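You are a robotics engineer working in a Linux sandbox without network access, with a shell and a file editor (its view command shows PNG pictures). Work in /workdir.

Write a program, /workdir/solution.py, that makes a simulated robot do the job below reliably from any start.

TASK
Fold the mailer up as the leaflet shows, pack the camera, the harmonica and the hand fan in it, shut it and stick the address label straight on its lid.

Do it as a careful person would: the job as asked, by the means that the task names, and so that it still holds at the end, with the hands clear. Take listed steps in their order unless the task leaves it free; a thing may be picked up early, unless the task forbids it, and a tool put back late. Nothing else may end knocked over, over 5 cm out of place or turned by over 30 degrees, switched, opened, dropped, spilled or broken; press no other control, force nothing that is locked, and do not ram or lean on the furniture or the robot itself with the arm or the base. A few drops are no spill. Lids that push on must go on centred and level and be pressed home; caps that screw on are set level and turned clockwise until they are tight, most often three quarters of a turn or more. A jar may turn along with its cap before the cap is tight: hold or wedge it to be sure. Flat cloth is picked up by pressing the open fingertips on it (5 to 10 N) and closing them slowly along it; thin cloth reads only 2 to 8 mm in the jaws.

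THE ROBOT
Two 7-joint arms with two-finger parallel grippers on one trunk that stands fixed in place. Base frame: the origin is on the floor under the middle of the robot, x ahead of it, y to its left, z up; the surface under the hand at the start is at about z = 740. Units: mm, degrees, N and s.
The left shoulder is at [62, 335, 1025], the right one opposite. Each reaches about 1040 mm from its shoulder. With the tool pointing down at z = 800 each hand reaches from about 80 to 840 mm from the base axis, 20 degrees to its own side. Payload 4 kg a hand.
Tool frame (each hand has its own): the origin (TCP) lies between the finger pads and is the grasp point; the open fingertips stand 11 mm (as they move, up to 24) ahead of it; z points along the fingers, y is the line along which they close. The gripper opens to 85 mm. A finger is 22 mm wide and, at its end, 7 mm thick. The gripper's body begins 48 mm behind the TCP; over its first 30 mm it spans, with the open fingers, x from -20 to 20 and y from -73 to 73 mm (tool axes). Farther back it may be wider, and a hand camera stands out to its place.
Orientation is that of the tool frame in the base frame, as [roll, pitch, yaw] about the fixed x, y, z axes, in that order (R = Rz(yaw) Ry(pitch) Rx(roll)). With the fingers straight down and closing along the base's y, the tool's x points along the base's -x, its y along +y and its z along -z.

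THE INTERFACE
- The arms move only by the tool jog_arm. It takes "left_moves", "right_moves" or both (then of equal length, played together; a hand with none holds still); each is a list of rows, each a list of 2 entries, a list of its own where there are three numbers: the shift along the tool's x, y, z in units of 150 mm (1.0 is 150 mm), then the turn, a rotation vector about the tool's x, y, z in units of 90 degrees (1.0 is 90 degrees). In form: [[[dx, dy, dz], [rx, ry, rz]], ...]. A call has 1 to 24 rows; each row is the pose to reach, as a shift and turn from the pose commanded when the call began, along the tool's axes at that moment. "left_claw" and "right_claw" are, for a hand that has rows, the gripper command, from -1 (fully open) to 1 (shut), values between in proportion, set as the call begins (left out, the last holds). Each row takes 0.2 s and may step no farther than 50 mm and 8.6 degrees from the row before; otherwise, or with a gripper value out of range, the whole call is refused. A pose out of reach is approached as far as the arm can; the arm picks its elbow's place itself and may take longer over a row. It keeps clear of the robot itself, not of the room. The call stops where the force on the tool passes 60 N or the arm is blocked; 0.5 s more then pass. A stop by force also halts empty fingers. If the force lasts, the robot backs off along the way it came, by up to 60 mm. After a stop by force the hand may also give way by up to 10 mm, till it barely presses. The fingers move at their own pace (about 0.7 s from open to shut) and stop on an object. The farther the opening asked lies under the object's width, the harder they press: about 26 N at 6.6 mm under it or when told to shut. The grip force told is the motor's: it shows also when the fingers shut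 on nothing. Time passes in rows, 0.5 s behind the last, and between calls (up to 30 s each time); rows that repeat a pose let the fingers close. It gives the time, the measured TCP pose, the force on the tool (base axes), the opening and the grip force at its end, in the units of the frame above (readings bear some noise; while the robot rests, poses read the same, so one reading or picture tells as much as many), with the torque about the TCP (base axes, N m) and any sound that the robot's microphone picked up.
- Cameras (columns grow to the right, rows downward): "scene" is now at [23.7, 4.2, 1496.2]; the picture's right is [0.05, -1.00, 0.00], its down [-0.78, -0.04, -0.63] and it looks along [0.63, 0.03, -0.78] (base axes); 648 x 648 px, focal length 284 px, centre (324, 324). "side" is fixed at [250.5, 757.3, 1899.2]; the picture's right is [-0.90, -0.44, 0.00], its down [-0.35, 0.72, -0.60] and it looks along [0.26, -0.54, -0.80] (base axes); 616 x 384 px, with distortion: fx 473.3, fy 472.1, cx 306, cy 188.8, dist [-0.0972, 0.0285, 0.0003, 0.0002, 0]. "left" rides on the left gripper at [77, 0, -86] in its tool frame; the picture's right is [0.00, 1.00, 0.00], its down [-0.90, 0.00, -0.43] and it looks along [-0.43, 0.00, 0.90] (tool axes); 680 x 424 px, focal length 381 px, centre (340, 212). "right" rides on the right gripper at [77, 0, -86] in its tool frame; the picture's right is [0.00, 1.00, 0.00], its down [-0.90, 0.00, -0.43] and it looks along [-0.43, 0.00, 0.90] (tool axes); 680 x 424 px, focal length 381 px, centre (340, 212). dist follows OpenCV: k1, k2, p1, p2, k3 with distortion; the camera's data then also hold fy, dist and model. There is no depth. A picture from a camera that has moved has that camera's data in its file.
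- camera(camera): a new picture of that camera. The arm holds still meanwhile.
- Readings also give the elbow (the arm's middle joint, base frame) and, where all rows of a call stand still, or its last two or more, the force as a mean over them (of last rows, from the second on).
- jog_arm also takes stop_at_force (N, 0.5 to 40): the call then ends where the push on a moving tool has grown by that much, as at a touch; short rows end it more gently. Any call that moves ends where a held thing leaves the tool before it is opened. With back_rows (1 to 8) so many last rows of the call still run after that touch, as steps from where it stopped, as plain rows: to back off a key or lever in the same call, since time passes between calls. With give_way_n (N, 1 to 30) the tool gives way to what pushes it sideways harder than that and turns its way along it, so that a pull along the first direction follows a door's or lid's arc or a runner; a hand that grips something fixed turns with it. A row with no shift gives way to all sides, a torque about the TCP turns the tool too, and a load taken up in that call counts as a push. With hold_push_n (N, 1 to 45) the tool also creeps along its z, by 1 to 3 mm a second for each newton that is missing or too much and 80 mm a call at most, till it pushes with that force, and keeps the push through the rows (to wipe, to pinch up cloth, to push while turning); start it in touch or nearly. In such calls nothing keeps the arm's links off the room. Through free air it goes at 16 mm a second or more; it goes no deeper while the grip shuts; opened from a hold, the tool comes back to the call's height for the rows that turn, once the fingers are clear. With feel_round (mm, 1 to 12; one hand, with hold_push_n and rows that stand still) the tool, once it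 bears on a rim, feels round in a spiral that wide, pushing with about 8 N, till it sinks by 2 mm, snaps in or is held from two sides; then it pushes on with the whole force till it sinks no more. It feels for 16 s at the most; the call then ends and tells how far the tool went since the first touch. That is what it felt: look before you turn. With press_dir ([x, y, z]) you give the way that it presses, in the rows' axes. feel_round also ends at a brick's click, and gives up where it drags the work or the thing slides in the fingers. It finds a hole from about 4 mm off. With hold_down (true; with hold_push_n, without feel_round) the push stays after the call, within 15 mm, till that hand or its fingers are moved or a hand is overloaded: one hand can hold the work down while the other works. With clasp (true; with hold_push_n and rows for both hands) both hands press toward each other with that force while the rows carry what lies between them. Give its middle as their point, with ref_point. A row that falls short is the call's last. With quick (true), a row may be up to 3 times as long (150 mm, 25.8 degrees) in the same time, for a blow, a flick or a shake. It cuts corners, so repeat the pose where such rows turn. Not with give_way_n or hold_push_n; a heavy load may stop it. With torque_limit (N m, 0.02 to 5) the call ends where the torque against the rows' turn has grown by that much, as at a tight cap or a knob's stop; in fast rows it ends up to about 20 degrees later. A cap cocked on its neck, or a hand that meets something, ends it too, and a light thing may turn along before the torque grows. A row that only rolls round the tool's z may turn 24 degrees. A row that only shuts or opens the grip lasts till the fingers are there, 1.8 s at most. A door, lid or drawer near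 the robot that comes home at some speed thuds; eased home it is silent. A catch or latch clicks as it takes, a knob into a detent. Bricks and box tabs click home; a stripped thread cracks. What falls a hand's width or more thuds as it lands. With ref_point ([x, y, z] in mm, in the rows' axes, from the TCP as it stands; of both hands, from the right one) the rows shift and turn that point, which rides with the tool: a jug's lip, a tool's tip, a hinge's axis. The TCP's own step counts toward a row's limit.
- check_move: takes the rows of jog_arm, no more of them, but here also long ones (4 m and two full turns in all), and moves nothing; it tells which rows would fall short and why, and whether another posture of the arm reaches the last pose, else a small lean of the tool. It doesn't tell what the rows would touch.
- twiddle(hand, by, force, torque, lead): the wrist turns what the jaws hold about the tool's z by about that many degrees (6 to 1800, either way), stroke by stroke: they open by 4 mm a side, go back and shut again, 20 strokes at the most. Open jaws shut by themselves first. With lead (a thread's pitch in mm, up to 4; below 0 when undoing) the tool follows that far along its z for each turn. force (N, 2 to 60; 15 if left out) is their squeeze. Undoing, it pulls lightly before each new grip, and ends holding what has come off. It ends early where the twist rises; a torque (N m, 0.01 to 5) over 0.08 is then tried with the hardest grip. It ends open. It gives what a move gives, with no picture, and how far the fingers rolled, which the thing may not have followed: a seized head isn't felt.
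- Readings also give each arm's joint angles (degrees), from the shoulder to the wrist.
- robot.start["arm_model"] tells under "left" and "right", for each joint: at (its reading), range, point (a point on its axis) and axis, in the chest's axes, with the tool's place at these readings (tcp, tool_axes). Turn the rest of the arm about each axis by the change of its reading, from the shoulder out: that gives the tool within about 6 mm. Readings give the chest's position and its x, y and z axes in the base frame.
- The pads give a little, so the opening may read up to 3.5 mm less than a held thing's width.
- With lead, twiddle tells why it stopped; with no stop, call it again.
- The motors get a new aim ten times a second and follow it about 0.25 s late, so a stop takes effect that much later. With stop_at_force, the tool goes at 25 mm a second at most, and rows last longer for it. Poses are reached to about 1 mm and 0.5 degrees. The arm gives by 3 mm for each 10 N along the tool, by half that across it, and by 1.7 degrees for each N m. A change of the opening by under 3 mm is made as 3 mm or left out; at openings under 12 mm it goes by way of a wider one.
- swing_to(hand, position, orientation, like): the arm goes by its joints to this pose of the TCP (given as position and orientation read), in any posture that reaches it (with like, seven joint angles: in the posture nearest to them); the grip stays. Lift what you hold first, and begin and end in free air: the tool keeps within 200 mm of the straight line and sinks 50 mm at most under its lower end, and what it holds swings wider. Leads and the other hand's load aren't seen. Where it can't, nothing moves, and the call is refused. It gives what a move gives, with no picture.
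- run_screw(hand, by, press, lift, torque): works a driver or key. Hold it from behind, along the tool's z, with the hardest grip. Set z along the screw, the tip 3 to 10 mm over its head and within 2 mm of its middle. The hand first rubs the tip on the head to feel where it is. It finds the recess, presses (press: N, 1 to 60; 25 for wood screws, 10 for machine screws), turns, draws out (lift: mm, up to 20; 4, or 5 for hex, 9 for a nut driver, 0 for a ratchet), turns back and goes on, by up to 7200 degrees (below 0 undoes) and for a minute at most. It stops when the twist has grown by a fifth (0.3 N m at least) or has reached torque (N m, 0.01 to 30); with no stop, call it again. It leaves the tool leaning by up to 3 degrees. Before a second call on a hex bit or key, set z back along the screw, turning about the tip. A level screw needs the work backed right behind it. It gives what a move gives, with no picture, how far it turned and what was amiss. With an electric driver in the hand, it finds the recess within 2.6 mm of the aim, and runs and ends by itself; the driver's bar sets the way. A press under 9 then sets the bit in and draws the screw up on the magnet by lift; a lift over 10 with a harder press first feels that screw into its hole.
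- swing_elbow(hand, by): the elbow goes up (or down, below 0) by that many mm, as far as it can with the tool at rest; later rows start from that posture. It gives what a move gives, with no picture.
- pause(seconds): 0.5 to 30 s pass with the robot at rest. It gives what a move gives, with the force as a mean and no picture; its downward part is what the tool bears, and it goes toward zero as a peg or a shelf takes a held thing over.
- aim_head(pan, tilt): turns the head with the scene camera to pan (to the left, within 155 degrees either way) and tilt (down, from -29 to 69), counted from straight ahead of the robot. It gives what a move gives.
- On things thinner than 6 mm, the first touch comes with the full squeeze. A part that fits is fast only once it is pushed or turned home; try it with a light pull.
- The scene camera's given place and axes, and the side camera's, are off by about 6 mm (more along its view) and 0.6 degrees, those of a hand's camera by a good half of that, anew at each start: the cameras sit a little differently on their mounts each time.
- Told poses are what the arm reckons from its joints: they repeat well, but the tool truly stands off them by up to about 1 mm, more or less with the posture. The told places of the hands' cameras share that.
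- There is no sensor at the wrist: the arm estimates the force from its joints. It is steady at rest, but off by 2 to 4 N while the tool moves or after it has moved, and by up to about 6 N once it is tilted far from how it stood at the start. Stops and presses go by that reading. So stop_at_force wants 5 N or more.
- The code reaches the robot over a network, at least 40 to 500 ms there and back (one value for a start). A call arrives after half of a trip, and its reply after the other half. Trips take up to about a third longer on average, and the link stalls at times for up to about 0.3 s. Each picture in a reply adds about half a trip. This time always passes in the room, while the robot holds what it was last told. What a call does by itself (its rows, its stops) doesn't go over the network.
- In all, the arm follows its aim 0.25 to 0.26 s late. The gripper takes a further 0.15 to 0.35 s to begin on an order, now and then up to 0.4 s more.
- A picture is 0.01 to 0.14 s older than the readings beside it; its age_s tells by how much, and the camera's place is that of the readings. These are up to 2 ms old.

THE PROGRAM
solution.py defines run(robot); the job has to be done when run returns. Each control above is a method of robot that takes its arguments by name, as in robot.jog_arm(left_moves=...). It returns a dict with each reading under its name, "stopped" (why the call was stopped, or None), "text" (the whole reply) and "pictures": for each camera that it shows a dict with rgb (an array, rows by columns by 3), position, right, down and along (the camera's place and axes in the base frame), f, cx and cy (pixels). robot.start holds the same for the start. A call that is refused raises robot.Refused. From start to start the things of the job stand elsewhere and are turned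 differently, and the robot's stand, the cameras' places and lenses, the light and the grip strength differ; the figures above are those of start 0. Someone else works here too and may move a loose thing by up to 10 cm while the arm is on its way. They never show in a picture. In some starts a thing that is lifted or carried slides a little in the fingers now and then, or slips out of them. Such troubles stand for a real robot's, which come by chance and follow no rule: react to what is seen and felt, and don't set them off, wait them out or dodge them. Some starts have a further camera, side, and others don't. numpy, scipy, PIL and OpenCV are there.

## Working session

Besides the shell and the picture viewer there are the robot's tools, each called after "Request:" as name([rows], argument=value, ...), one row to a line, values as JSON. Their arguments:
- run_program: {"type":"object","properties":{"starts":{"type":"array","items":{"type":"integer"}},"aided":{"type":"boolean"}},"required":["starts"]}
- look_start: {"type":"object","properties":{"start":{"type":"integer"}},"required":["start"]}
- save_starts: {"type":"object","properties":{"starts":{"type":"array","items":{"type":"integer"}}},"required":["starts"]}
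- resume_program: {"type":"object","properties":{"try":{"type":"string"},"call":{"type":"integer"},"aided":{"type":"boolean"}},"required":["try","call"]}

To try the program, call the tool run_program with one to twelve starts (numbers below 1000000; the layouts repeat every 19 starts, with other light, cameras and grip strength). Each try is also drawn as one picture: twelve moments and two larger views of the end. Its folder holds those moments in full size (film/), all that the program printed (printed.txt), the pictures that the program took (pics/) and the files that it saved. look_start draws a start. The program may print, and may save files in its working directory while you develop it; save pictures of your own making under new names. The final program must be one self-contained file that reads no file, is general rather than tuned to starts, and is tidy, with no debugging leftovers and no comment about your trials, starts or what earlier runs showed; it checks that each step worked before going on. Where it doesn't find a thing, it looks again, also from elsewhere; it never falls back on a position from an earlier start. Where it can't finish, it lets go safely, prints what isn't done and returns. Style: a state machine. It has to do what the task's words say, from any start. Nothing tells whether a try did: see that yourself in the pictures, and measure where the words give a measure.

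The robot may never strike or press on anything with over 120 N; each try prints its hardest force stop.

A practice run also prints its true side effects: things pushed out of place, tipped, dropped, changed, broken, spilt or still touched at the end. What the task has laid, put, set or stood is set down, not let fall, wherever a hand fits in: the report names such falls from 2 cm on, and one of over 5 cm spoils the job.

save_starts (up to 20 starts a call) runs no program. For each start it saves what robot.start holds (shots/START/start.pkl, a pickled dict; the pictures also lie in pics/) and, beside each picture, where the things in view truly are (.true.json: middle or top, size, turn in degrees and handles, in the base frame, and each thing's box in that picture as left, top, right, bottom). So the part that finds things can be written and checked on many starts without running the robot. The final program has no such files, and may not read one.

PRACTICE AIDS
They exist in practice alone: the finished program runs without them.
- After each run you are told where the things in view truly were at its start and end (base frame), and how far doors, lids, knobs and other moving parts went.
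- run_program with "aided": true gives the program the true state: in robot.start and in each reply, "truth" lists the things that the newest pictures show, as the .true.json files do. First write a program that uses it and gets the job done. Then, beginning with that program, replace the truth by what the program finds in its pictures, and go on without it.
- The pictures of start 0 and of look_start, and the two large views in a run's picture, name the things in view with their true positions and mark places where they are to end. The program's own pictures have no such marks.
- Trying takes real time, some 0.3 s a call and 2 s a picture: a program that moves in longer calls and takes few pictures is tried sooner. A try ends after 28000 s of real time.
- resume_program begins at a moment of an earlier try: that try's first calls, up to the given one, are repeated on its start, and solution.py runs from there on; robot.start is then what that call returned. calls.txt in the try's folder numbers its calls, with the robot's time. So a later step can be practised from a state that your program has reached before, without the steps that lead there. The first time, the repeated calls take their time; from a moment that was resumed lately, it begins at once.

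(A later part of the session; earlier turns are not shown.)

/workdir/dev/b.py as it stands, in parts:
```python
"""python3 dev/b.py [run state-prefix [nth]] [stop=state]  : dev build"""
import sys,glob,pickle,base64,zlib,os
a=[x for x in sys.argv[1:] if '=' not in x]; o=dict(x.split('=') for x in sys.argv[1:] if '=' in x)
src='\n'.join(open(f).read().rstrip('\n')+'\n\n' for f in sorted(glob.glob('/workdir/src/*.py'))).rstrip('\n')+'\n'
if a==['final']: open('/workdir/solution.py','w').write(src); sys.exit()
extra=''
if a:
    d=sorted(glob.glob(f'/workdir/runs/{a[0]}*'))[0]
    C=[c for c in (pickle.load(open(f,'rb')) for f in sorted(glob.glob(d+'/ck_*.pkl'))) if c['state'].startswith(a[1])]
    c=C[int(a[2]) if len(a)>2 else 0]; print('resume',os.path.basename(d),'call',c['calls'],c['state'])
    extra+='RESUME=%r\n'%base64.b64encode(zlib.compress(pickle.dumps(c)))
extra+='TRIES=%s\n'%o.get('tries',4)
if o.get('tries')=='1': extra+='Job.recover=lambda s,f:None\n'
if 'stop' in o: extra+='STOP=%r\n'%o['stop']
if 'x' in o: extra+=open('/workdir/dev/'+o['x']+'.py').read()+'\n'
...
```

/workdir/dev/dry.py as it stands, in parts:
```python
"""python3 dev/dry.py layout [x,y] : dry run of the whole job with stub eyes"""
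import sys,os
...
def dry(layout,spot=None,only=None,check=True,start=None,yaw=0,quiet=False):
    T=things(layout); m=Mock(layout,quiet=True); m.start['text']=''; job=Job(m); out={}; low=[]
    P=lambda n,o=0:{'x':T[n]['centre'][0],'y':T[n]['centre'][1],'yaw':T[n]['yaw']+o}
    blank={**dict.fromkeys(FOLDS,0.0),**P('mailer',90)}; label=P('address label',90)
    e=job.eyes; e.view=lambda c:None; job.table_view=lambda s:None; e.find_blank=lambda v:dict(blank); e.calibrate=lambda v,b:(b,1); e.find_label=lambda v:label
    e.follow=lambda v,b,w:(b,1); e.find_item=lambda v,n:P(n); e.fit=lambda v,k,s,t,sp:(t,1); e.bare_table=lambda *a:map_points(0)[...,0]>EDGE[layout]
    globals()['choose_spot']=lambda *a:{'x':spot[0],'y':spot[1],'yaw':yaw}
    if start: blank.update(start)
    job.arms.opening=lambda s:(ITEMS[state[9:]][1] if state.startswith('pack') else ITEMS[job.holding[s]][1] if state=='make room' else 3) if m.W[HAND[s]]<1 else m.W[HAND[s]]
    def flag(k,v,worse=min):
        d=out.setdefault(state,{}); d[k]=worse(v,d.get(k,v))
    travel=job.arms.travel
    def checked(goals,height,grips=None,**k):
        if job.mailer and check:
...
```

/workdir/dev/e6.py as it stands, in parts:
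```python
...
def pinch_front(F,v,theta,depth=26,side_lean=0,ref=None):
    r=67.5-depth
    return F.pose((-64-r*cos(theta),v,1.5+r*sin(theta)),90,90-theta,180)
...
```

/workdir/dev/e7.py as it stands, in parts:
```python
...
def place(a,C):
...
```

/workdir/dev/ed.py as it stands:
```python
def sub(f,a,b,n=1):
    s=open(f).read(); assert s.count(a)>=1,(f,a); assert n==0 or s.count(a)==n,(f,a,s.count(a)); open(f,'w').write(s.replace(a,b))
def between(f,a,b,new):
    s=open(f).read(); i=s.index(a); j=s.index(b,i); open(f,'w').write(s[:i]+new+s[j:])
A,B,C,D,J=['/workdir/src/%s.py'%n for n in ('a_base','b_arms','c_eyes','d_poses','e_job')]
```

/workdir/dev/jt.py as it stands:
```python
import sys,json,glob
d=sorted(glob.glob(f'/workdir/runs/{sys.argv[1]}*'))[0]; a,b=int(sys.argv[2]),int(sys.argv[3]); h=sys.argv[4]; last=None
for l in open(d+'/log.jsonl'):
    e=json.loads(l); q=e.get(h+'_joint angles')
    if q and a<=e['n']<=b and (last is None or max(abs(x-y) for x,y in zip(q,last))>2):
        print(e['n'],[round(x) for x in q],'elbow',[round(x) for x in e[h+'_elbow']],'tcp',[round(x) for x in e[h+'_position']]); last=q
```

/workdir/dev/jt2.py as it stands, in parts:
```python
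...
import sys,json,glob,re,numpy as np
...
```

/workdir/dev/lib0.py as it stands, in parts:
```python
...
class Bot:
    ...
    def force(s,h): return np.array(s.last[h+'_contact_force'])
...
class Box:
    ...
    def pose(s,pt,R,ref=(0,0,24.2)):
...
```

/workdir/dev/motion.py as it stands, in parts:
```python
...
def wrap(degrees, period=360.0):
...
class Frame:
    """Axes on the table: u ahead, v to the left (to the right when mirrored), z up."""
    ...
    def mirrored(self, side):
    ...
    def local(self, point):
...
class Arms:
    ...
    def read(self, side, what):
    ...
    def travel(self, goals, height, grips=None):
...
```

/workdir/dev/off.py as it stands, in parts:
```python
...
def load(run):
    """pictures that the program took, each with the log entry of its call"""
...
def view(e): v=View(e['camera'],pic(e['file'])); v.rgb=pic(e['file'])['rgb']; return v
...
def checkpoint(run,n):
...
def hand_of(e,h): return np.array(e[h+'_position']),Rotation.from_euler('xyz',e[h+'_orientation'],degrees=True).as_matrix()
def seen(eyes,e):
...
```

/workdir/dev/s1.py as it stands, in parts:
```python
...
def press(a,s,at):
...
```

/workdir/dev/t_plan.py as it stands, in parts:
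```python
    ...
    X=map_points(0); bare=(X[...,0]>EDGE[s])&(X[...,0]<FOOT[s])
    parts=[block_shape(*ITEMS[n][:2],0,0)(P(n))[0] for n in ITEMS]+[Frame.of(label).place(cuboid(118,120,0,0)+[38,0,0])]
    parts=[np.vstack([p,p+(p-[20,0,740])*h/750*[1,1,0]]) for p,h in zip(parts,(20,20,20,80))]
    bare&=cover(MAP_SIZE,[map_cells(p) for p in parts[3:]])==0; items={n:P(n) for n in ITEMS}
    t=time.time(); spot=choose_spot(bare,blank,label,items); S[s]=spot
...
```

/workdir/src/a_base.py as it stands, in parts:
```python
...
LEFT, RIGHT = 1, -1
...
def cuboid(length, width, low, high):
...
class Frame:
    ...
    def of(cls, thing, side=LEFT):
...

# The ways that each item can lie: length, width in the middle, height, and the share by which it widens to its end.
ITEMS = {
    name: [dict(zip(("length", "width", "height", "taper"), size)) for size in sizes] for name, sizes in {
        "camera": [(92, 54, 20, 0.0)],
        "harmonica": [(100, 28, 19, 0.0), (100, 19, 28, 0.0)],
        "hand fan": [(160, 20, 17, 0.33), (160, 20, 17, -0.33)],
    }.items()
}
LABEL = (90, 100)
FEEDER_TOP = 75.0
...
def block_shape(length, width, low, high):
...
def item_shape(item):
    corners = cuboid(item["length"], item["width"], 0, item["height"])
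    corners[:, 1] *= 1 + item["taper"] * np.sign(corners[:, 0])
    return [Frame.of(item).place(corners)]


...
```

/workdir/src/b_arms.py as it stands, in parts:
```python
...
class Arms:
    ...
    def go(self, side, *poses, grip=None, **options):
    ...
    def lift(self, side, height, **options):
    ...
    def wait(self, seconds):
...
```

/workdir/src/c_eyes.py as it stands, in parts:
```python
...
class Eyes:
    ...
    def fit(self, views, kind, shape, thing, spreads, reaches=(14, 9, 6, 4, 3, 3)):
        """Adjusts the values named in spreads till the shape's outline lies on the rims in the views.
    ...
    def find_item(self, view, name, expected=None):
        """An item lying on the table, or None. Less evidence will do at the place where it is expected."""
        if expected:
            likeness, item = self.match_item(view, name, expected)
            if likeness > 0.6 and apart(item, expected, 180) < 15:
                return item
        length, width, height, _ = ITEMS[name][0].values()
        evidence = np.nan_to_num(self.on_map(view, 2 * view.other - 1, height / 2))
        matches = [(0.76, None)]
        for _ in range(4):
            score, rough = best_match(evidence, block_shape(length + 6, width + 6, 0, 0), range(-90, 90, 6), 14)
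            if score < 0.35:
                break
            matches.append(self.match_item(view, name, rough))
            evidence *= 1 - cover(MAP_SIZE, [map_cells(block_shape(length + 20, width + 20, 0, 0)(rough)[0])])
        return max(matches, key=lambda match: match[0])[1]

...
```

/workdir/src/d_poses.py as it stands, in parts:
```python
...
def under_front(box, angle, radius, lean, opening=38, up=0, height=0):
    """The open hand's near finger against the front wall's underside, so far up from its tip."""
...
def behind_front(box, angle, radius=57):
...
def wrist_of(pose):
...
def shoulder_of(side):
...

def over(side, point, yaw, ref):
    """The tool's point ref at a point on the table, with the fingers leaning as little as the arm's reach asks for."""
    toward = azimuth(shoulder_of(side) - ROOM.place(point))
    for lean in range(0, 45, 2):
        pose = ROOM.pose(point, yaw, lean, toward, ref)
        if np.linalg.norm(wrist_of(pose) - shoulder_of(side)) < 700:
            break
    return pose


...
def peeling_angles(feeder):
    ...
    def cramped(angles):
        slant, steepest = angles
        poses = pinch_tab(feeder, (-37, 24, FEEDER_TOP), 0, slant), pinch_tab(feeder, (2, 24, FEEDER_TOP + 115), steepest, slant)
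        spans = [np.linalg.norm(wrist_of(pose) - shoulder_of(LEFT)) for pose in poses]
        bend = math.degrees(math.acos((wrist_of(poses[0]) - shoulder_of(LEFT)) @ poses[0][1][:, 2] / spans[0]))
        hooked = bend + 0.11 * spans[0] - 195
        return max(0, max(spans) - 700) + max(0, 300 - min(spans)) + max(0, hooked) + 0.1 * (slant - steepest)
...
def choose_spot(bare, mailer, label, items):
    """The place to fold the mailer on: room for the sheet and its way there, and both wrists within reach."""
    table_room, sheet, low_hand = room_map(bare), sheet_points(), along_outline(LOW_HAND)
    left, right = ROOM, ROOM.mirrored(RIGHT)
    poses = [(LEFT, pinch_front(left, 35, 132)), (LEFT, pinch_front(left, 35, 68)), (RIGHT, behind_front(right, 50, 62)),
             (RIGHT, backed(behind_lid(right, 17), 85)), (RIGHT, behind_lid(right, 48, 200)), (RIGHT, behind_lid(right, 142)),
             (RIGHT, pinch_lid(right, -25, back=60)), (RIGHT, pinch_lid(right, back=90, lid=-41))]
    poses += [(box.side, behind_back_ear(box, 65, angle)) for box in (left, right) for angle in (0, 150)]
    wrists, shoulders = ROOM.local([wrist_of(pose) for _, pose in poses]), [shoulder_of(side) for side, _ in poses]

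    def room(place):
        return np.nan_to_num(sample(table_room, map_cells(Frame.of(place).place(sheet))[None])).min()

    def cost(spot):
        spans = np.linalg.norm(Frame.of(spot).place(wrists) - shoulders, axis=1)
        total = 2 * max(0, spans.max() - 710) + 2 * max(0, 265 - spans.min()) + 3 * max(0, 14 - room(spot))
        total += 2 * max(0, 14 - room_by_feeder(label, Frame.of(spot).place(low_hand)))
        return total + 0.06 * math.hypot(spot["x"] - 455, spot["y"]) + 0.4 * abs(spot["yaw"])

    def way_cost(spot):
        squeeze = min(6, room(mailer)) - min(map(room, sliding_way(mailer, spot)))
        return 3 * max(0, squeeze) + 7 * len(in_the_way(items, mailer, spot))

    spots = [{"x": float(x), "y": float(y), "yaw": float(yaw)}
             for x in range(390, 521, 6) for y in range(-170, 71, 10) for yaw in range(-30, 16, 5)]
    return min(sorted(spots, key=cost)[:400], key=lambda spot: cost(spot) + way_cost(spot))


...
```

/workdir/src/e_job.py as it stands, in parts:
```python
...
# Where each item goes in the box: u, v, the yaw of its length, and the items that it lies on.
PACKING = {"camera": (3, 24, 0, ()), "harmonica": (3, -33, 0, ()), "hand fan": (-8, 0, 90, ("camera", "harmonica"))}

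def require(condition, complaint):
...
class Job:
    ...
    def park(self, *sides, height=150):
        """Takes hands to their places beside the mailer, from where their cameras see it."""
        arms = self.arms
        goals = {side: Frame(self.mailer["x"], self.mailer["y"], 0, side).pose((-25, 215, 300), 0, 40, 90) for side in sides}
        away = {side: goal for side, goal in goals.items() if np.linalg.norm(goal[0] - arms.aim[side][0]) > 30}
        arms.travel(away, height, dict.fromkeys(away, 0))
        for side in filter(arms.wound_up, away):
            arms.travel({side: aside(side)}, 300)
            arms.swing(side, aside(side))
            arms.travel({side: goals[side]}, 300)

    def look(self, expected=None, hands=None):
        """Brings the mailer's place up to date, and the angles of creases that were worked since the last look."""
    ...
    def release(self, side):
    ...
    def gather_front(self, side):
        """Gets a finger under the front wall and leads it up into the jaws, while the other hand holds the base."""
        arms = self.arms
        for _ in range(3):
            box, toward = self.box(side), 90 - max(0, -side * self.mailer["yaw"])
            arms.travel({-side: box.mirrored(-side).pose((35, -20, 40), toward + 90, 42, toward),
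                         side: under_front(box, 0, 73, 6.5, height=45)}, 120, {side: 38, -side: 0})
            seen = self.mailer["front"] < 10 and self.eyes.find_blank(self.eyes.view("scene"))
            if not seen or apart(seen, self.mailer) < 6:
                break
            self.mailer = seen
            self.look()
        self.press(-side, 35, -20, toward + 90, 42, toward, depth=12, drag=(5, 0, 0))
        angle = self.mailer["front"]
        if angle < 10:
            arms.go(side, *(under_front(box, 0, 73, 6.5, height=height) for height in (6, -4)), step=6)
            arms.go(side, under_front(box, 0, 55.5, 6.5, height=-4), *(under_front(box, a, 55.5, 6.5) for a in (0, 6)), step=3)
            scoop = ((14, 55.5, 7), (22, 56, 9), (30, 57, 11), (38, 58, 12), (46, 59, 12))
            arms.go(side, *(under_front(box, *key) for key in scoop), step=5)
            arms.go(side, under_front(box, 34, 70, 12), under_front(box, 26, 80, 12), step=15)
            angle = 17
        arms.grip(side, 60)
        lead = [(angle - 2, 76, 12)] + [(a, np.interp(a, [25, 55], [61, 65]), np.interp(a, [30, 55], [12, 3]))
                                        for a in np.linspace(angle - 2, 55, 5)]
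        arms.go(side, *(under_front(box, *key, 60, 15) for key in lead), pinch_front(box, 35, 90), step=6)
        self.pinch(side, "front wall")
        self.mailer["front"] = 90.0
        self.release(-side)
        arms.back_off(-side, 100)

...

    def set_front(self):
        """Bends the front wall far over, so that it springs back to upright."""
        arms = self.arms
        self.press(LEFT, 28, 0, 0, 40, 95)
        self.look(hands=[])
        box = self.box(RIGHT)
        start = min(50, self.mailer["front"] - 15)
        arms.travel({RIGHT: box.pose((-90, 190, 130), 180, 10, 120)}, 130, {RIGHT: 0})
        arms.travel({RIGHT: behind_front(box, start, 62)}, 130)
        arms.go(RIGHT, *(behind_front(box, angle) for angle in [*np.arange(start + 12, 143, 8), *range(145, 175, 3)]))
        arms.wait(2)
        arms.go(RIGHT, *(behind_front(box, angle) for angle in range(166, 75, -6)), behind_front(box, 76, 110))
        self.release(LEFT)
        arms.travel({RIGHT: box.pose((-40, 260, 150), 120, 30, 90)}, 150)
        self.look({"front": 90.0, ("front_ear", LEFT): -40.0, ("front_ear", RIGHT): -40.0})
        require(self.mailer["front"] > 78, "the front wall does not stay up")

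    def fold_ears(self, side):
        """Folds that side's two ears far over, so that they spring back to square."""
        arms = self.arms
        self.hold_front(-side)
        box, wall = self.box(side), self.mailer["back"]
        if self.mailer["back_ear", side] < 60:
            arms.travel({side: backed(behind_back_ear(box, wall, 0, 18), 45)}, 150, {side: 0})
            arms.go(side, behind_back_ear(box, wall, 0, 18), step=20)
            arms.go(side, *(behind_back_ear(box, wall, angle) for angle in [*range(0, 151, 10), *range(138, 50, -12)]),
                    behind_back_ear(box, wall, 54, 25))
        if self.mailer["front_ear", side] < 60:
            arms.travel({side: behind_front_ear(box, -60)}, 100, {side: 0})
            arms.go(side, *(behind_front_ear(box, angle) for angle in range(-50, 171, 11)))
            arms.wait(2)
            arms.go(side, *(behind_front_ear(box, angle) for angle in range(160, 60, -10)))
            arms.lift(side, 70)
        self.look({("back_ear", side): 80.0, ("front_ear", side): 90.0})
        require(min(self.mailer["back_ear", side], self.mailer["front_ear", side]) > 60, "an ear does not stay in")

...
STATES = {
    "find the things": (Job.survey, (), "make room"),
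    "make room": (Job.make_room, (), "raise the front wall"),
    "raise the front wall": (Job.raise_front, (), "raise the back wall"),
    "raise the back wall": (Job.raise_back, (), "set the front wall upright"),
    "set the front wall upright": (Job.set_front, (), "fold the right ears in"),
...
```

View /workdir/v/a.png

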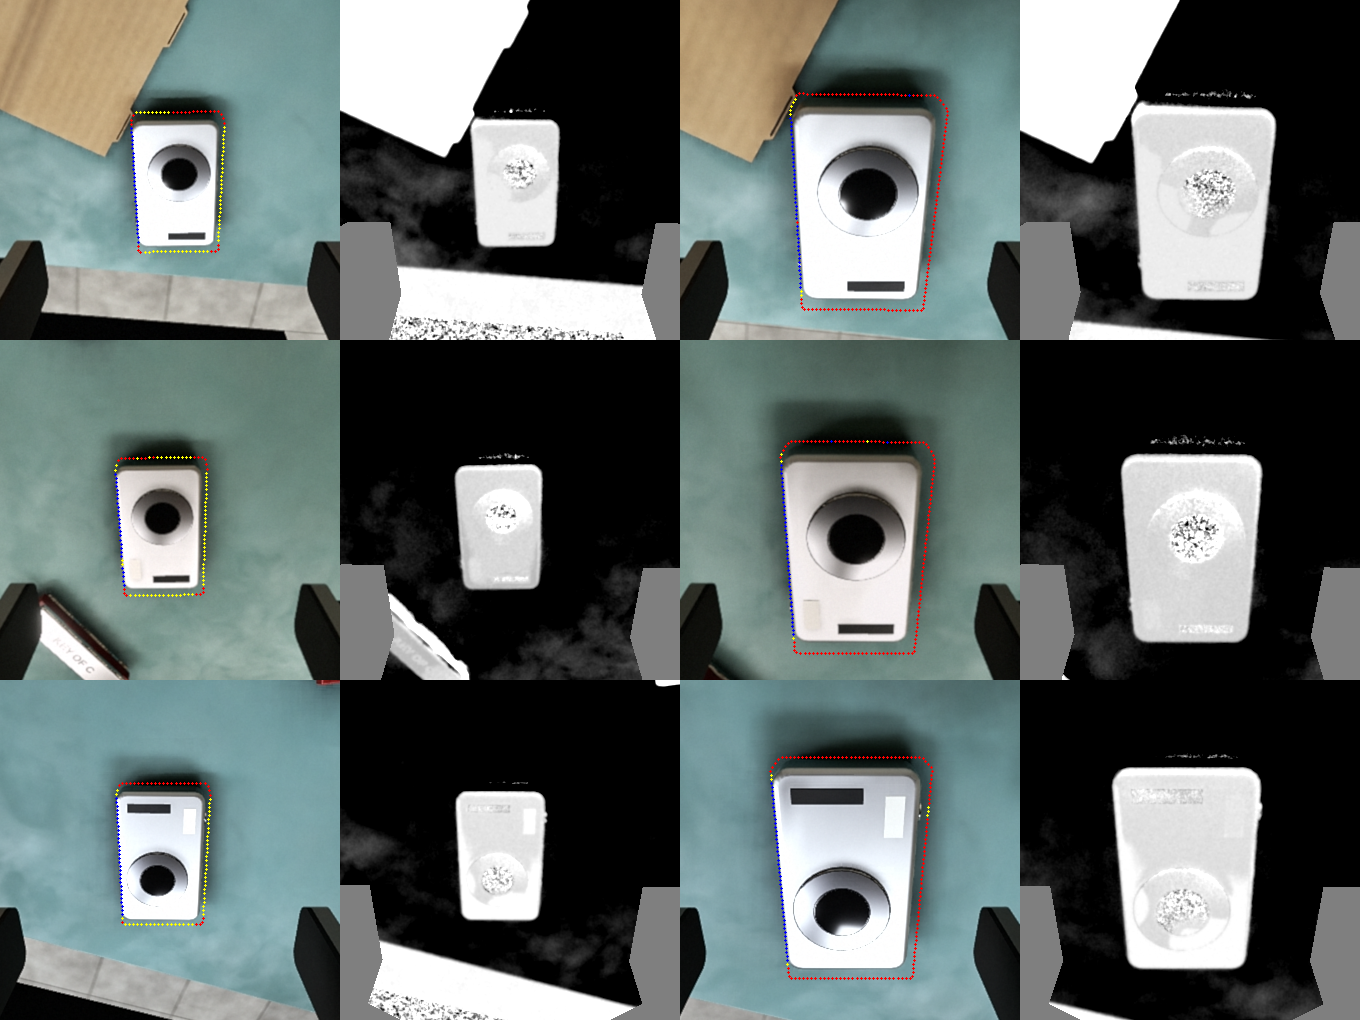

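```bash
cd /workdir; cat > dev/t_cam.py <<'E'
exec(open('/workdir/dev/off.py').read())
R={}
for run in ('083_start3','083_start1','083_start5','083_start6','083_start13','083_start4'):
    cams,L=load(run); k=0
    for e in cams:
        if e['camera']!='right' or e['right_grip_width']<50 or e['right_position'][2]>930: continue
        eyes,job=checkpoint(run,e['n']); v=seen(eyes,e); h=hand_of(e,'right')
        T=[t for t in e.get('truth',[]) if t['name'] in ITEMS]; t=min(T,key=lambda t:np.linalg.norm(np.array(t['centre'])-h[0]-h[1]@[-30,0,100])); name=t['name']
        if name!='camera' or k>=2: continue
        k+=1; P={'x':t['centre'][0],'y':t['centre'][1],'yaw':t['yaw'],'length':90,'width':52}
        for z in (12,15,18):
            it,q=eyes.fit([v],'item',lambda i:[Frame.of(i).place(cuboid(i['length'],i['width'],z-1,z))],P,{'x':8,'y':8,'yaw':5,'length':5,'width':5},(6,4,3,3))
            d=Frame(P['x'],P['y'],wrap(P['yaw']+85,180)-85).local([it['x'],it['y'],0])
            R.setdefault((z,k),[]).append([d[0],d[1],it['length'],it['width'],q])
for k in sorted(R): print(k,np.mean(R[k],0).round(1),np.std(R[k],0).round(1))
E
python3 dev/t_cam.py
```

```text
(12, 1) [ 1.7 -0.6 91.4 54.   0.9] [0.8 1.  0.4 0.3 0. ]
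(12, 2) [ 2.  -0.6 91.4 53.6  0.9] [0.9 1.  0.4 0.2 0. ]
(15, 1) [ 0.1 -0.6 90.2 53.2  0.9] [0.7 1.  0.4 0.3 0. ]
(15, 2) [ 0.2 -0.7 89.4 52.4  0.9] [0.9 1.  0.4 0.2 0. ]
(18, 1) [-1.5 -0.7 88.9 52.5  0.9] [0.7 1.  0.5 0.3 0. ]
(18, 2) [-1.6 -0.8 87.4 51.2  0.9] [0.9 1.  0.4 0.2 0. ]
```

```bash
cd /workdir; python3 - <<'E'
exec(open('dev/ed.py').read())
between(A,"# The ways that each item can lie","LABEL = (90, 100)",
'''# The ways that each item can lie. It stands out against the table from its foot up (the camera's sides mirror the
# table), and its taper is the share by which it widens from its middle to its end.
ITEMS = {
    "camera": [{"length": 90, "width": 53, "foot": 14, "height": 15, "taper": 0.0}],
    "harmonica": [{"length": 100, "width": 28, "foot": 0, "height": 19, "taper": 0.0},
                  {"length": 100, "width": 19, "foot": 0, "height": 28, "taper": 0.0}],
    "hand fan": [{"length": 160, "width": 20, "foot": 0, "height": 17, "taper": 0.33},
                 {"length": 160, "width": 20, "foot": 0, "height": 17, "taper": -0.33}],
}
''')
sub(A,'''item["width"], 0, item["height"])''','''item["width"], item["foot"], item["height"])''')
sub(C,"length, width, height, _ = ITEMS[name][0].values()","length, width, foot, height, _ = ITEMS[name][0].values()")
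sub(C,"2 * view.other - 1, height / 2))","2 * view.other - 1, (foot + height) / 2))")
sub(J,'"camera": (3, 24, 0, ()), "harmonica": (3, -33, 0, ())','"camera": (4, 24, 0, ()), "harmonica": (4, -33, 0, ())')
E
python3 dev/t_items.py 083
cat > dev/x.py <<'E'
def _scoop(self):
    arms=self.arms; side=LEFT
    def tr(n,k): 
        t=[t for t in arms.reading.get('truth',[]) if t['name']==n]; return t[0][k] if t else None
    self.mailer0=dict(self.mailer)
    for rep in range(5):
      for radius,depth in ((55.5,12),(58.5,12),(58.5,8),(61,8),(63,8)):
        box, toward = self.box(side), 90 - max(0, -side * self.mailer["yaw"])
        arms.travel({-side: box.mirrored(-side).pose((35, -20, 40), toward + 90, 42, toward), side: under_front(box, 0, 73, 6.5, height=45)}, 45 if rep or radius>56 else 120, {side: 38, -side: 0})
        self.look(hands=[]); box=self.box(side); self.mailer['front']=0.0
        self.press(-side, 35, -20, toward + 90, 42, toward, depth=depth, drag=(5, 0, 0)); f=arms.force(-side)[2]
        try:
            arms.go(side, *(under_front(box, 0, 73, 6.5, height=height) for height in (6, -4)), step=6)
            arms.go(side, under_front(box, 0, radius, 6.5, height=-4), *(under_front(box, a, radius, 6.5) for a in (0, 6)), step=3)
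            g=np.linalg.norm(arms.force(side))
            arms.go(side, under_front(box, 12, radius, 7),step=5)
            print('RES',radius,depth,'press %.0f push %.0f'%(f,g),'front',tr('mailer front wall','now'),'slid',np.round(box.local(tr('mailer','centre') or [0,0,0])[0]))
            arms.go(side, under_front(box, 0, radius, 6.5), under_front(box, 0, 73, 6.5, height=3), step=6)
        except Trouble as t: print('RES',radius,depth,'press %.0f'%f,str(t)[:60])
        arms.lift(-side,25,step=12); self.holding.clear()
    raise SystemExit
STATES["raise the front wall"]=(_scoop,(),None)
E
python3 dev/b.py 083_start5 "raise the front" tries=1 x=x
```

```text
start1 cam 0.84 (1 2 0) low 0.82| cam 0.85 (1 1 0) low 0.92| har 0.91 (-0 -1 0) low 0.87| han 0.92 (-0 -1 0) low 0.89|
start13 cam 0.98 (-1 0 0) low 0.96| har 0.96 (0 -1 0) low 0.92| han 0.93 (-1 1 0) low 0.92|
start3 cam 0.74 (0 1 0) low 0.69| cam 0.86 (-0 1 0) low 0.86| har 0.95 (1 1 1) low 0.93| han 0.95 (-2 -1 -0) low 0.92|
start4 har 0.96 (0 1 0) low 0.94| han 0.97 (-2 -1 0) low 0.95| cam 0.84 (-1 0 -0) low 0.85| har 0.97 (1 1 -0) low 0.94| han 0.97 (-2 -1 0) low 0.95|
start5 han 0.93 (1 -2 1) low 0.85| cam 0.91 (0 -2 -0) low 0.89| har 0.97 (-0 -1 1) low -0.00| har 0.94 (-1 0 2) har 0.97 (-1 -1 -0) low 0.95| han 0.94 (0 -2 0) low 0.92|
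start6 cam 0.96 (1 1 0) low 0.95| cam 0.96 (1 1 -0) low 0.95| har 0.96 (1 0 -0) low 0.91| han 0.95 (-0 2 -0) low 0.92|
resume 083_start5 call 26 raise the front wall
```

Request:
resume_program(try="083_start5", call=26, aided=true)

```text
start 5: the program ran to its end; ended at 456 s after 248 calls; force stops 1, the hardest at 60 N; side effects: none; picture: runs/084_start5/film.png
truly, at the start (base frame, mm): mailer middle [393.0, 14.0, 741.0], turned -79.0 degrees; camera middle [378.0, -306.0, 750.0], turned -161.0 degrees; mailer inside top [397.0, 15.0, 743.0], turned -79.0 degrees; harmonica middle [539.0, -393.0, 749.0], turned -64.0 degrees; hand fan middle [581.0, -215.0, 748.0], turned -141.0 degrees; address label middle [535.0, 439.0, 815.0], turned -100.0 degrees; mailer left lid wing middle [562.0, 168.0, 741.0], turned to 0.0 degrees (shut 90.0, open 0.0); mailer left back ear middle [463.0, 159.0, 741.0], turned to 0.0 degrees (shut 90.0, open 0.0); mailer left outer wall middle [366.0, 149.0, 741.0], turned to 0.0 degrees (shut 90.0, open 0.0); mailer lid middle [585.0, 52.0, 741.0], turned to -0.0 degrees (shut 90.0, open 0.0); mailer back wall middle [490.0, 33.0, 741.0], turned to -0.0 degrees (shut 90.0, open 0.0); mailer left wall top middle [359.0, 187.0, 741.0], turned to 0.0 degrees (shut 90.0, open 0.0); mailer left inner wall middle [351.0, 223.0, 741.0], turned to 0.0 degrees (shut 90.0, open 0.0); mailer tuck flap middle [676.0, 70.0, 741.0], turned to -0.0 degrees (shut 90.0, open 0.0); label feeder middle [572.0, 432.0, 777.0], turned -100.0 degrees; mailer right inner wall middle [434.0, -195.0, 741.0], turned to 0.0 degrees (shut 90.0, open 0.0)
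truly, at the end (base frame, mm): mailer middle [383.0, -43.0, 741.0], turned -86.0 degrees; camera middle [377.0, -320.0, 750.0], turned -171.0 degrees; mailer inside top [387.0, -43.0, 743.0], turned -86.0 degrees; harmonica middle [539.0, -393.0, 749.0], turned -64.0 degrees; hand fan middle [669.0, -352.0, 748.0], turned -141.0 degrees; address label middle [535.0, 439.0, 815.0], turned -100.0 degrees; mailer front wall middle [285.0, -50.0, 742.0], turned to 1.2 degrees (shut 90.0, open 0.0); mailer back wall middle [481.0, -36.0, 742.0], turned to 0.0 degrees (shut 90.0, open 0.0); mailer left front ear middle [277.0, 79.0, 742.0], turned to 0.3 degrees (shut 90.0, open 0.0); mailer left outer wall middle [373.0, 95.0, 742.0], turned to 0.0 degrees (shut 90.0, open 0.0); mailer right outer wall middle [392.0, -181.0, 741.0], turned to -0.0 degrees (shut 90.0, open 0.0); mailer left back ear middle [471.0, 92.0, 742.0], turned to 0.4 degrees (shut 90.0, open 0.0); mailer right back ear middle [489.0, -165.0, 742.0], turned to 0.0 degrees (shut 90.0, open 0.0); mailer lid middle [578.0, -29.0, 742.0], turned to -0.0 degrees (shut 90.0, open 0.0); mailer right front ear middle [295.0, -178.0, 743.0], turned to 0.8 degrees (shut 90.0, open 0.0); mailer left wall top middle [371.0, 133.0, 742.0], turned to -0.0 degrees (shut 90.0, open 0.0)
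truly, parts that move: mailer left lid wing turns from 90 (shut) to 0 (open) degrees: 0 at the start, 0 to 0 on the way, 0 at the end; mailer left back ear turns from 90 (shut) to 0 (open) degrees: 0 at the start, 0 to 0.5 on the way, 0.4 at the end; mailer left outer wall turns from 90 (shut) to 0 (open) degrees: 0 at the start, 0 to 0.6 on the way, 0 at the end; mailer lid turns from 90 (shut) to 0 (open) degrees: -0 at the start, -0.3 to -0 on the way, -0 at the end; mailer back wall turns from 90 (shut) to 0 (open) degrees: -0 at the start, -0 to 0.2 on the way, 0 at the end; mailer left wall top turns from 90 (shut) to 0 (open) degrees: 0 at the start, -0.2 to 0 on the way, -0 at the end; mailer left inner wall turns from 90 (shut) to 0 (open) degrees: 0 at the start, 0 to 0 on the way, 0 at the end; mailer tuck flap turns from 90 (shut) to 0 (open) degrees: -0 at the start, -0 to -0 on the way, -0 at the end
  #266 [384 -41 4.3] err 0 0 0
RES 63 8 press 35 push 9 front 10.1 slid -0.0
FAILS []
```

```bash
cd /workdir; grep -a RES runs/084_start5/out.txt | sort -s -k2,3; tail -3 runs/084_start5/out.txt | cut -c1-200
```

```text
RES 55.5 12 press 36 push 7 front 10.6 slid 6.0
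RES 55.5 12 press 38 push 14 front 10.7 slid 3.0
RES 55.5 12 press 38 push 14 front 10.3 slid 1.0
RES 55.5 12 press 39 stopped in row 7 (right hand): the force on the tool passed 
RES 55.5 12 press 40 push 16 front 10.5 slid 0.0
RES 58.5 12 press 36 push 10 front 11.5 slid 0.0
RES 58.5 12 press 38 push 14 front 11.3 slid 0.0
RES 58.5 12 press 38 push 12 front 10.8 slid 1.0
RES 58.5 12 press 39 push 13 front 10.2 slid -0.0
RES 58.5 12 press 40 push 14 front 10.7 slid -0.0
RES 58.5 8 press 29 push 11 front 11.4 slid 1.0
RES 58.5 8 press 28 push 11 front 11.1 slid 2.0
RES 58.5 8 press 29 push 11 front 10.3 slid 2.0
RES 58.5 8 press 30 push 11 front 10.2 slid 1.0
RES 58.5 8 press 30 push 13 front 10.3 slid 0.0
RES 61 8 press 28 push 11 front 11.8 slid 0.0
RES 61 8 press 29 push 10 front 11.1 slid 1.0
RES 61 8 press 30 push 11 front 11.1 slid -0.0
RES 61 8 press 31 push 9 front 10.1 slid -1.0
RES 61 8 press 33 push 10 front 10.3 slid -0.0
RES 63 8 press 29 push 8 front 12.1 slid 0.0
RES 63 8 press 30 push 7 front 11.8 slid -1.0
RES 63 8 press 30 push 9 front 11.7 slid -1.0
RES 63 8 press 30 push 7 front 11.2 slid -1.0
RES 63 8 press 35 push 9 front 10.1 slid -0.0
RES 61 8 press 33 push 10 front 10.3 slid -0.0
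  #266 [384 -41 4.3] err 0 0 0
RES 63 8 press 35 push 9 front 10.1 slid -0.0
```

```bash
cd /workdir; python3 - <<'E'
exec(open('dev/ed.py').read())
sub(J,"toward, depth=12, drag=(5, 0, 0))","toward, depth=9, drag=(4, 0, 0))")
sub(J,"under_front(box, 0, 55.5, 6.5, height=-4), *(under_front(box, a, 55.5, 6.5) for a in (0, 6))","under_front(box, 0, 60, 6.5, height=-4), *(under_front(box, a, 60, 6.5) for a in (0, 6))")
sub(J,"((14, 55.5, 7), (22, 56, 9), (30, 57, 11), (38, 58, 12), (46, 59, 12))","((14, 59, 7), (22, 58, 9), (30, 58, 11), (38, 58, 12), (46, 59, 12))")
E
python3 dev/jt.py 083_start4 84 135 right; sed -n 1,22p runs/083_start4/out.txt | cut -c1-120; python3 dev/jt2.py 083
```

```text
85 [128, -49, 132, 116, -1, 47, 87] elbow [267, -565, 1306] tcp [389, -255, 841]
87 [118, -84, 126, 68, -7, 84, 108] elbow [269, -693, 1070] tcp [544, -400, 834]
90 [97, -62, 74, 97, 22, 85, 158] elbow [117, -693, 1231] tcp [404, -380, 1058]
98 [83, 4, 102, 139, -24, 41, 40] elbow [77, -298, 1444] tcp [304, -321, 906]
99 [83, 9, 103, 143, -30, 39, 30] elbow [82, -258, 1439] tcp [296, -316, 893]
100 [176, -10, 130, 143, 50, 28, -174] elbow [132, -319, 1440] tcp [302, -185, 876]
106 [161, 13, 127, 137, 2, 38, -122] elbow [-26, -284, 1434] tcp [282, -183, 942]
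107 [127, 3, 154, 114, -26, 76, 113] elbow [61, -302, 1445] tcp [357, -304, 1051]
108 [94, -48, 90, 97, 7, 80, 175] elbow [94, -635, 1313] tcp [404, -378, 1057]
116 [96, 1, 112, 139, -20, 40, 34] elbow [73, -315, 1445] tcp [304, -313, 906]
117 [103, 2, 115, 143, -19, 35, 14] elbow [70, -309, 1445] tcp [296, -308, 894]
118 [96, 104, 131, 144, -76, 109, -58] elbow [34, 77, 920] tcp [302, -146, 804]
119 [81, 94, 111, 131, -88, 97, -53] elbow [140, 82, 990] tcp [403, -168, 784]
121 [98, 86, 130, 138, -67, 96, -57] elbow [20, 89, 1048] tcp [315, -150, 869]
124 [2, 26, 60, 126, -44, 74, 133] elbow [251, -333, 1400] tcp [330, -395, 909]
125 [-81, 47, -87, 95, 6, 79, 175] elbow [95, -630, 1318] tcp [403, -369, 1057]
133 [-74, 93, -82, 99, 40, 57, 163] elbow [164, -738, 1012] tcp [491, -355, 800]
134 [-71, 94, -79, 101, 44, 50, 160] elbow [188, -730, 1001] tcp [498, -318, 775]
135 [-76, 93, -81, 112, 48, 47, 153] elbow [155, -740, 1008] tcp [449, -299, 799]
find the things #0 t0
make room #12 t35
raise the front wall #34 t67
  #56 [416 -150 -14.9] err 2 -0 0 front=120(89)
raise the back wall #57 t116
  #63 [415 -150 -15.6] err 2 1 0 front=63
  #77 [428 -152 -14.7] err -1 3 0 front=90(62) back=21(16) lid=-1(4) Rwing=0(20)
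  #84 [429 -148 -12.1] err -1 3 -0 back=42(38) Rwing=0(8)
  #93 [429 -147 -12.3] err 2 1 -0 front=62 back=72 Rwing=4(8)
set the front wall upright #93 t185
  #97 [428 -147 -12.4] err 1 1 -0 front=63 back=71 Rwing=4
  TROUBLE #103 a hand could not reach its pose
  #111 [428 -139 -12.3] err 2 -0 -0 front=61 back=68 Rwing=8
set the front wall upright #111 t220
  #115 [428 -138 -12.4] err 2 1 -0 front=62 back=68 Rwing=8
  #128 [427 -136 -12.2] err 2 0 -0 back=68 LfE=-43 RfE=-44 Rwing=8
fold the right ears in #128 t266
  #144 [430 -137 -12.4] err 3 0 -0 back=61 LfE=-43 RfE=90(95) RbE=69 Rwing=7
fold the left ears in #144 t301
  #150 [429 -137 -12.4] err 2 0 -0 back=60 LfE=-42 RfE=89(95) RbE=69 Rwing=7
  #166 [430 -137 -12.4] err 1 -0 -0 back=58 LfE=90(94) RfE=89(95) LbE=70 RbE=69 Rwing=7
raise the left wall #166 t341
083_start1 | find things L: j7=175 | raise back wall L: j6min -9 | set front wall upright L: j6min -13 | set front wall upright R: j6min 5 | fold left ears in L: j6min 7 | raise right wall L: j6min -8 | lock left wall L: j6min 7 j7=175 | lock right wall L: j6min -24 j4=141 END FLIPPED | pack camera R: j7=170 | fold right wing R: j6min -34 | fold left wing L: j6min -32 | fold tuck flap R: j6min -1
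083_start13 | raise back wall L: j6min 0 | lock left wall L: j7=175 | lock right wall L: j6min 3 | fold left wing L: j6min -28 | shut lid R: j6=116 | peel label L: j7=175 | lay label on L: j6min -13
083_start3 | find things L: j7=173 | raise back wall L: j6min -6 | set front wall upright L: j6min -20 | set front wall upright R: j6min -1 j4=143 j7=170 | fold right ears in R: j7=170 | fold left ears in L: j6min 7 | raise left wall L: j6min 7 | raise right wall L: j6min -28 END FLIPPED | lock left wall L: j6min -79 j5=169 j7=175 | lock right wall L: j6min -33 j4=142 END FLIPPED | fold right wing R: j6min -37 | fold left wing L: j6min -30 | fold tuck flap R: j6min -2
083_start4 | find things L: j7=175 | make room L: j7=170 | raise front wall L: j7=175 | raise front wall R: j4=143 | raise back wall L: j6min 7 j7=175 | raise back wall R: j4=143 j7=175 | set front wall upright R: j1=176 j4=143 j7=-175 | set front wall upright R: j4=143 j7=175 | fold right ears in R: j4=144 j7=175 | fold right wing R: j6min -41 | fold left wing L: j6min -29 | peel label L: j7=171
083_start5 | find things L: j7=175 | make room L: j7=175 | raise front wall L: j7=175 | raise back wall L: j6min -5 | set front wall upright L: j6min -2 | raise right wall L: j6min 0 | lock left wall L: j7=175 | lock right wall L: j6min -11 END FLIPPED | fold right wing R: j6min -38 | fold left wing L: j6min -31 | fold tuck flap R: j6min -1 | peel label L: j7=175 | lay label on L: j6min -14
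083_start6 | find things L: j7=175 | raise back wall L: j6min -2 | set front wall upright L: j6min 1 | set front wall upright R: j6min 7 | raise right wall L: j6min 6 | lock left wall L: j7=175 | lock right wall L: j6min -2 END FLIPPED | press walls home L: j6min 7 | fold right wing R: j6min -34 | fold left wing L: j6min -31 | fold tuck flap R: j6min -1 | peel label L: j7=175
```

```bash
cd /workdir; python3 - <<'E'
exec(open('dev/ed.py').read())
between(J,"    def set_front(self","    def fold_ears(",
'''    def set_front(self):
        """Bends the front wall far over, so that it springs back to upright."""
        arms, side = self.arms, LEFT if self.mailer["y"] < -30 else RIGHT
        self.press(-side, 28, 0, 0, 40, 95)
        self.look(hands=[])
        box = self.box(side)
        start = min(50, self.mailer["front"] - 15)
        arms.travel({side: box.pose((-90, 190, 130), 180, 10, 120)}, 130, {side: 0})
        arms.travel({side: behind_front(box, start, 62)}, 130)
        arms.go(side, *(behind_front(box, angle) for angle in [*np.arange(start + 12, 143, 8), *range(145, 175, 3)]))
        arms.wait(2)
        arms.go(side, *(behind_front(box, angle) for angle in range(166, 75, -6)), behind_front(box, 76, 110))
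        self.release(-side)
        arms.travel({side: box.pose((-40, 260, 150), 120, 30, 90)}, 150)
        self.look({"front": 90.0, ("front_ear", LEFT): -40.0, ("front_ear", RIGHT): -40.0})
        require(self.mailer["front"] > 78, "the front wall does not stay up")

''')
sub(D,'''(LEFT, pinch_front(left, 35, 68)), (RIGHT, behind_front(right, 50, 62)),
''','''(LEFT, pinch_front(left, 35, 68)),
''')
sub('dev/t_plan.py',"[block_shape(*ITEMS[n][:2],0,0)(P(n))[0] for n in ITEMS]","[item_shape({**P(n),**ITEMS[n][0]})[0] for n in ITEMS]")
sub('dev/t_plan.py',"items={n:P(n) for n in ITEMS}","items={n:{**P(n),**ITEMS[n][0]} for n in ITEMS}")
sub('dev/dry.py',"e.find_item=lambda v,n:P(n);","e.find_item=lambda v,n,x=None:{**P(n),**ITEMS[n][0]}; e.likeness=lambda *a:1;")
E
cat v/spots.json | python3 -c "
import json,sys; print({k:tuple(int(x) for x in v.values()) for k,v in json.load(sys.stdin).items()})"; python3 dev/t_plan.py | tr '|' '\n' | cut -c1-130; cat dev/dry.py
```

```text
{'0': (438, -20, 0), '1': (396, -30, 0), '2': (402, -10, 0), '3': (390, -50, 5), '4': (420, -120, -10), '5': (450, 0, 0), '6': (456, -40, 0), '7': (444, 0, 0), '8': (396, -40, 0), '9': (444, -20, 0), '10': (456, 0, 0), '11': (456, 60, 0), '12': (444, -90, -5), '13': (492, 0, 0), '14': (450, -20, 0), '15': (450, -70, 0), '16': (456, 0, 0), '17': (456, 0, 0), '18': (456, 0, 0)}
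0 [438.0, -20.0, 0.0] feeder 14 [] 
 1 [396.0, -30.0, 0.0] feeder 15 [] 
 2 [402.0, -10.0, 0.0] feeder 16 [] 
 3 [390.0, -60.0, 5.0] feeder 17 [('camera', [376.0, -388.0])] 
 4 [396.0, -160.0, 0.0] feeder 14 [('harmonica', [532.0, -480.0]), ('hand fan', [660.0, -504.0])] 
 5 [450.0, 0.0, 0.0] feeder 71 [('hand fan', [668.0, -352.0])] 
 6 [456.0, -40.0, 0.0] feeder 30 [('camera', [452.0, -396.0])] 
 7 [444.0, 0.0, 0.0] feeder 56 [] 
 8 [396.0, -40.0, 0.0] feeder 17 [('harmonica', [456.0, -368.0])] 
 9 [444.0, -20.0, 0.0] feeder 18 [('camera', [468.0, -344.0])] 
 10 [456.0, 0.0, 0.0] feeder 47 [('harmonica', [648.0, -324.0])] 
 11 [456.0, 60.0, 0.0] feeder 16 [] 
 12 [426.0, -100.0, 0.0] feeder 21 [] 
 13 [492.0, 0.0, 0.0] feeder 43 [] 
 14 [450.0, -20.0, 0.0] feeder 13 [] 
 15 [450.0, -70.0, 0.0] feeder 16 [] 
 16 [456.0, 0.0, 0.0] feeder 59 [] 
 17 [456.0, 0.0, 0.0] feeder 52 [('camera', [388.0, -464.0])] 
 18 [456.0, 0.0, 0.0] feeder 30 [] 
 1.1241602897644043
"""python3 dev/dry.py layout [x,y] : dry run of the whole job with stub eyes"""
import sys,os
sys.path.insert(0,'/workdir/dev')
import mock; from mock import Mock,cloud
from layouts import things,EDGE
MOCK=1
for f in ('a_base','b_arms','c_eyes','d_poses','e_job'): exec(open(f'/workdir/src/{f}.py').read())
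src=open('/workdir/dev/clear.py').read(); exec(src[src.index('def grid'):src.index('GR=')]); exec(src[src.index('def sdf'):src.index('def clearance')])
GR={k:grid(cv2.convexHull(np.array([(u,s*v) for u,v in o for s in ((1,) if k in PAIRED else (1,-1))],'f4'))[:,0],6) for k,o in OUTLINES.items() if k!='top'}
def panels(m):
    return {(k,s):Frame.of(m,s).place(folded(k,g,{n:m[(n,s) if n in PAIRED else n] for n in CREASES})) for k,g in GR.items() for s in (HAND if k in PAIRED else [1])}
def dry(layout,spot=None,only=None,check=True,start=None,yaw=0,quiet=False):
    T=things(layout); m=Mock(layout,quiet=True); m.start['text']=''; job=Job(m); out={}; low=[]
    P=lambda n,o=0:{'x':T[n]['centre'][0],'y':T[n]['centre'][1],'yaw':T[n]['yaw']+o}
    blank={**dict.fromkeys(FOLDS,0.0),**P('mailer',90)}; label=P('address label',90)
    e=job.eyes; e.view=lambda c:None; job.table_view=lambda s:None; e.find_blank=lambda v:dict(blank); e.calibrate=lambda v,b:(b,1); e.find_label=lambda v:label
    e.follow=lambda v,b,w:(b,1); e.find_item=lambda v,n,x=None:{**P(n),**ITEMS[n][0]}; e.likeness=lambda *a:1; e.fit=lambda v,k,s,t,sp:(t,1); e.bare_table=lambda *a:map_points(0)[...,0]>EDGE[layout]
    globals()['choose_spot']=lambda *a:{'x':spot[0],'y':spot[1],'yaw':yaw}
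    if start: blank.update(start)
    job.arms.opening=lambda s:(ITEMS[state[9:]][1] if state.startswith('pack') else ITEMS[job.holding[s]][1] if state=='make room' else 3) if m.W[HAND[s]]<1 else m.W[HAND[s]]
    def flag(k,v,worse=min):
        d=out.setdefault(state,{}); d[k]=worse(v,d.get(k,v))
    travel=job.arms.travel
    def checked(goals,height,grips=None,**k):
        if job.mailer and check:
            Q=panels(job.mailer)
            for s,g in goals.items():
                way=job.arms.steps(s,job.arms.route(s,g,height),12,4); W=(grips or {}).get(s,m.W[HAND[s]])
                for i,(p,R) in enumerate(way):
                    if min(np.linalg.norm(p-way[0][0]),np.linalg.norm(p-g[0]))<15: continue
                    for key,q in Q.items():
                        d=sdf((q-p)@R,W).min()
                        if d<8: flag(f'{HAND[s]} near {key}',round(d))
        travel(goals,height,grips,**k)
    job.arms.travel=checked
    F=Frame.of(label)
    def feeder(C):
        if job.mailer and job.mailer['x']==spot[0] and job.mailer['y']==spot[1]: low.append(np.c_[Frame.of(job.mailer).local(C[C[:,2]<TABLE+79]),np.full((C[:,2]<TABLE+79).sum(),list(STATES).index(state))])
        if state=='peel the label': return 99
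        d=np.abs(F.local(C)-[38,0,0])-[59,60,75]; return (np.linalg.norm(np.maximum(d,0),axis=1)+np.minimum(d.max(1),0)).min()
    m.obst=[('feeder',feeder)]
    for state,(action,args,_) in STATES.items():
        n=len(m.log)
        try: action(job,*args)
        except Trouble as t: flag('TROUBLE '+str(t),0)
        for b in m.log[n:]:
            for k,v in b.items(): flag(k,v,max if 'far' in k or 'ik' in k else min)
        if state==only: break
    return out,np.vstack(low) if low else None,m.t
def show(out,skip=('wrist straight',)):
    for s,d in out.items():
        d={k:v for k,v in d.items() if not any(x in k for x in skip)}
        if d: print('  ',s,':',', '.join(f'{k} {v}' for k,v in d.items()))
if __name__=='__main__':
    out,low,t=dry(int(sys.argv[1]),(sp:=tuple(map(float,sys.argv[2].split(',')))),yaw=sp[2]); show(out,()); print('t',t)
    for i in np.unique(low[:,3]):
        L=low[(low[:,3]==i)&(low[:,1]>130)]
        if len(L): print(list(STATES)[int(i)],cv2.approxPolyDP(cv2.convexHull(L[:,:2].astype('f4')),8,True)[:,0].round().astype(int).tolist())
```

```bash
cd /workdir; python3 - <<'E'
exec(open('dev/ed.py').read())
sub('dev/dry.py',"job.arms.opening=lambda s:(ITEMS[state[9:]][1] if state.startswith('pack') else ITEMS[job.holding[s]][1] if state=='make room' else 3) if","job.has=lambda n:True; job.arms.opening=lambda s:(ITEMS[state[9:]][0]['width'] if state.startswith('pack') else 3) if")
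sub('dev/dry.py',"if state=='peel the label'","if 'label' in state")
E
cat dev/dry_all.py; time python3 dev/dry_all.py 4 3 12 15 | cut -c1-220
```

```text
exec(open('/workdir/dev/dry.py').read().split("if __name__")[0])
import json
S=json.load(open('/workdir/v/spots.json'))
for s in sys.argv[1:]:
    p=S[s]; out,low,t=dry(int(s),(p['x'],p['y']),yaw=p['yaw']); print(s,list(p.values()))
    for d in out.values():
        for k in list(d):
            if (k=='hands' and d[k]>=18) or ('body low' in k and d[k]>=0) or ('near (' in k and d[k]>=3): del d[k]
    show(out)
4 [396.0, -160.0, 0.0]
   raise the front wall : right near 201, right ik [4] 85
   raise the back wall : right near 201, right ik [4] 84, right ik [7] 191
   set the front wall upright : left chest x 172, hands 17
   fold the right ears in : right near 239
   lock the left wall : left ik [7] 45
   fold the tuck flap : right near 255
   lay the label on : TROUBLE the label is not held down 0
3 [390.0, -60.0, 5.0]
   raise the back wall : left chest x 170
   set the front wall upright : left chest x 163, hands 17, left ik [7] 34
   fold the right ears in : right near 259
   raise the left wall : left near 247
   lock the left wall : left near 247, left ik [7] 121
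   fold the tuck flap : right near 255
   lay the label on : TROUBLE the label is not held down 0
12 [426.0, -100.0, 0.0]
   raise the front wall : hands 16
   set the front wall upright : hands 17
   fold the tuck flap : right near 255
   lay the label on : TROUBLE the label is not held down 0
15 [450.0, -70.0, 0.0]
   set the front wall upright : hands 17
   fold the tuck flap : right near 255
   lay the label on : TROUBLE the label is not held down 0
real	0m30.847s
user	0m30.943s
sys	0m0.047s
```

```bash
cd /workdir; python3 - <<'E'
exec(open('dev/ed.py').read())
sub(D,'''(LEFT, pinch_front(left, 35, 68)),
''','''(LEFT, pinch_front(left, 35, 68)), (RIGHT, behind_front(right, 50, 62)),
''')
sub(D,'''def over(side''','''def arm_span(side, pose):
    return np.linalg.norm(wrist_of(pose) - shoulder_of(side))


def over(side''')
sub(D,"if np.linalg.norm(wrist_of(pose) - shoulder_of(side)) < 700","if arm_span(side, pose) < 700")
sub(D,"[np.linalg.norm(wrist_of(pose) - shoulder_of(LEFT)) for pose in poses]","[arm_span(LEFT, pose) for pose in poses]")
sub(J,'''        arms, side = self.arms, LEFT if self.mailer["y"] < -30 else RIGHT
''','''        arms = self.arms
        side = RIGHT if arm_span(RIGHT, behind_front(self.box(RIGHT), 50, 62)) > 252 else LEFT
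''')
E
python3 dev/t_plan.py >/dev/null; python3 dev/b.py
```

```text
(no output)
```

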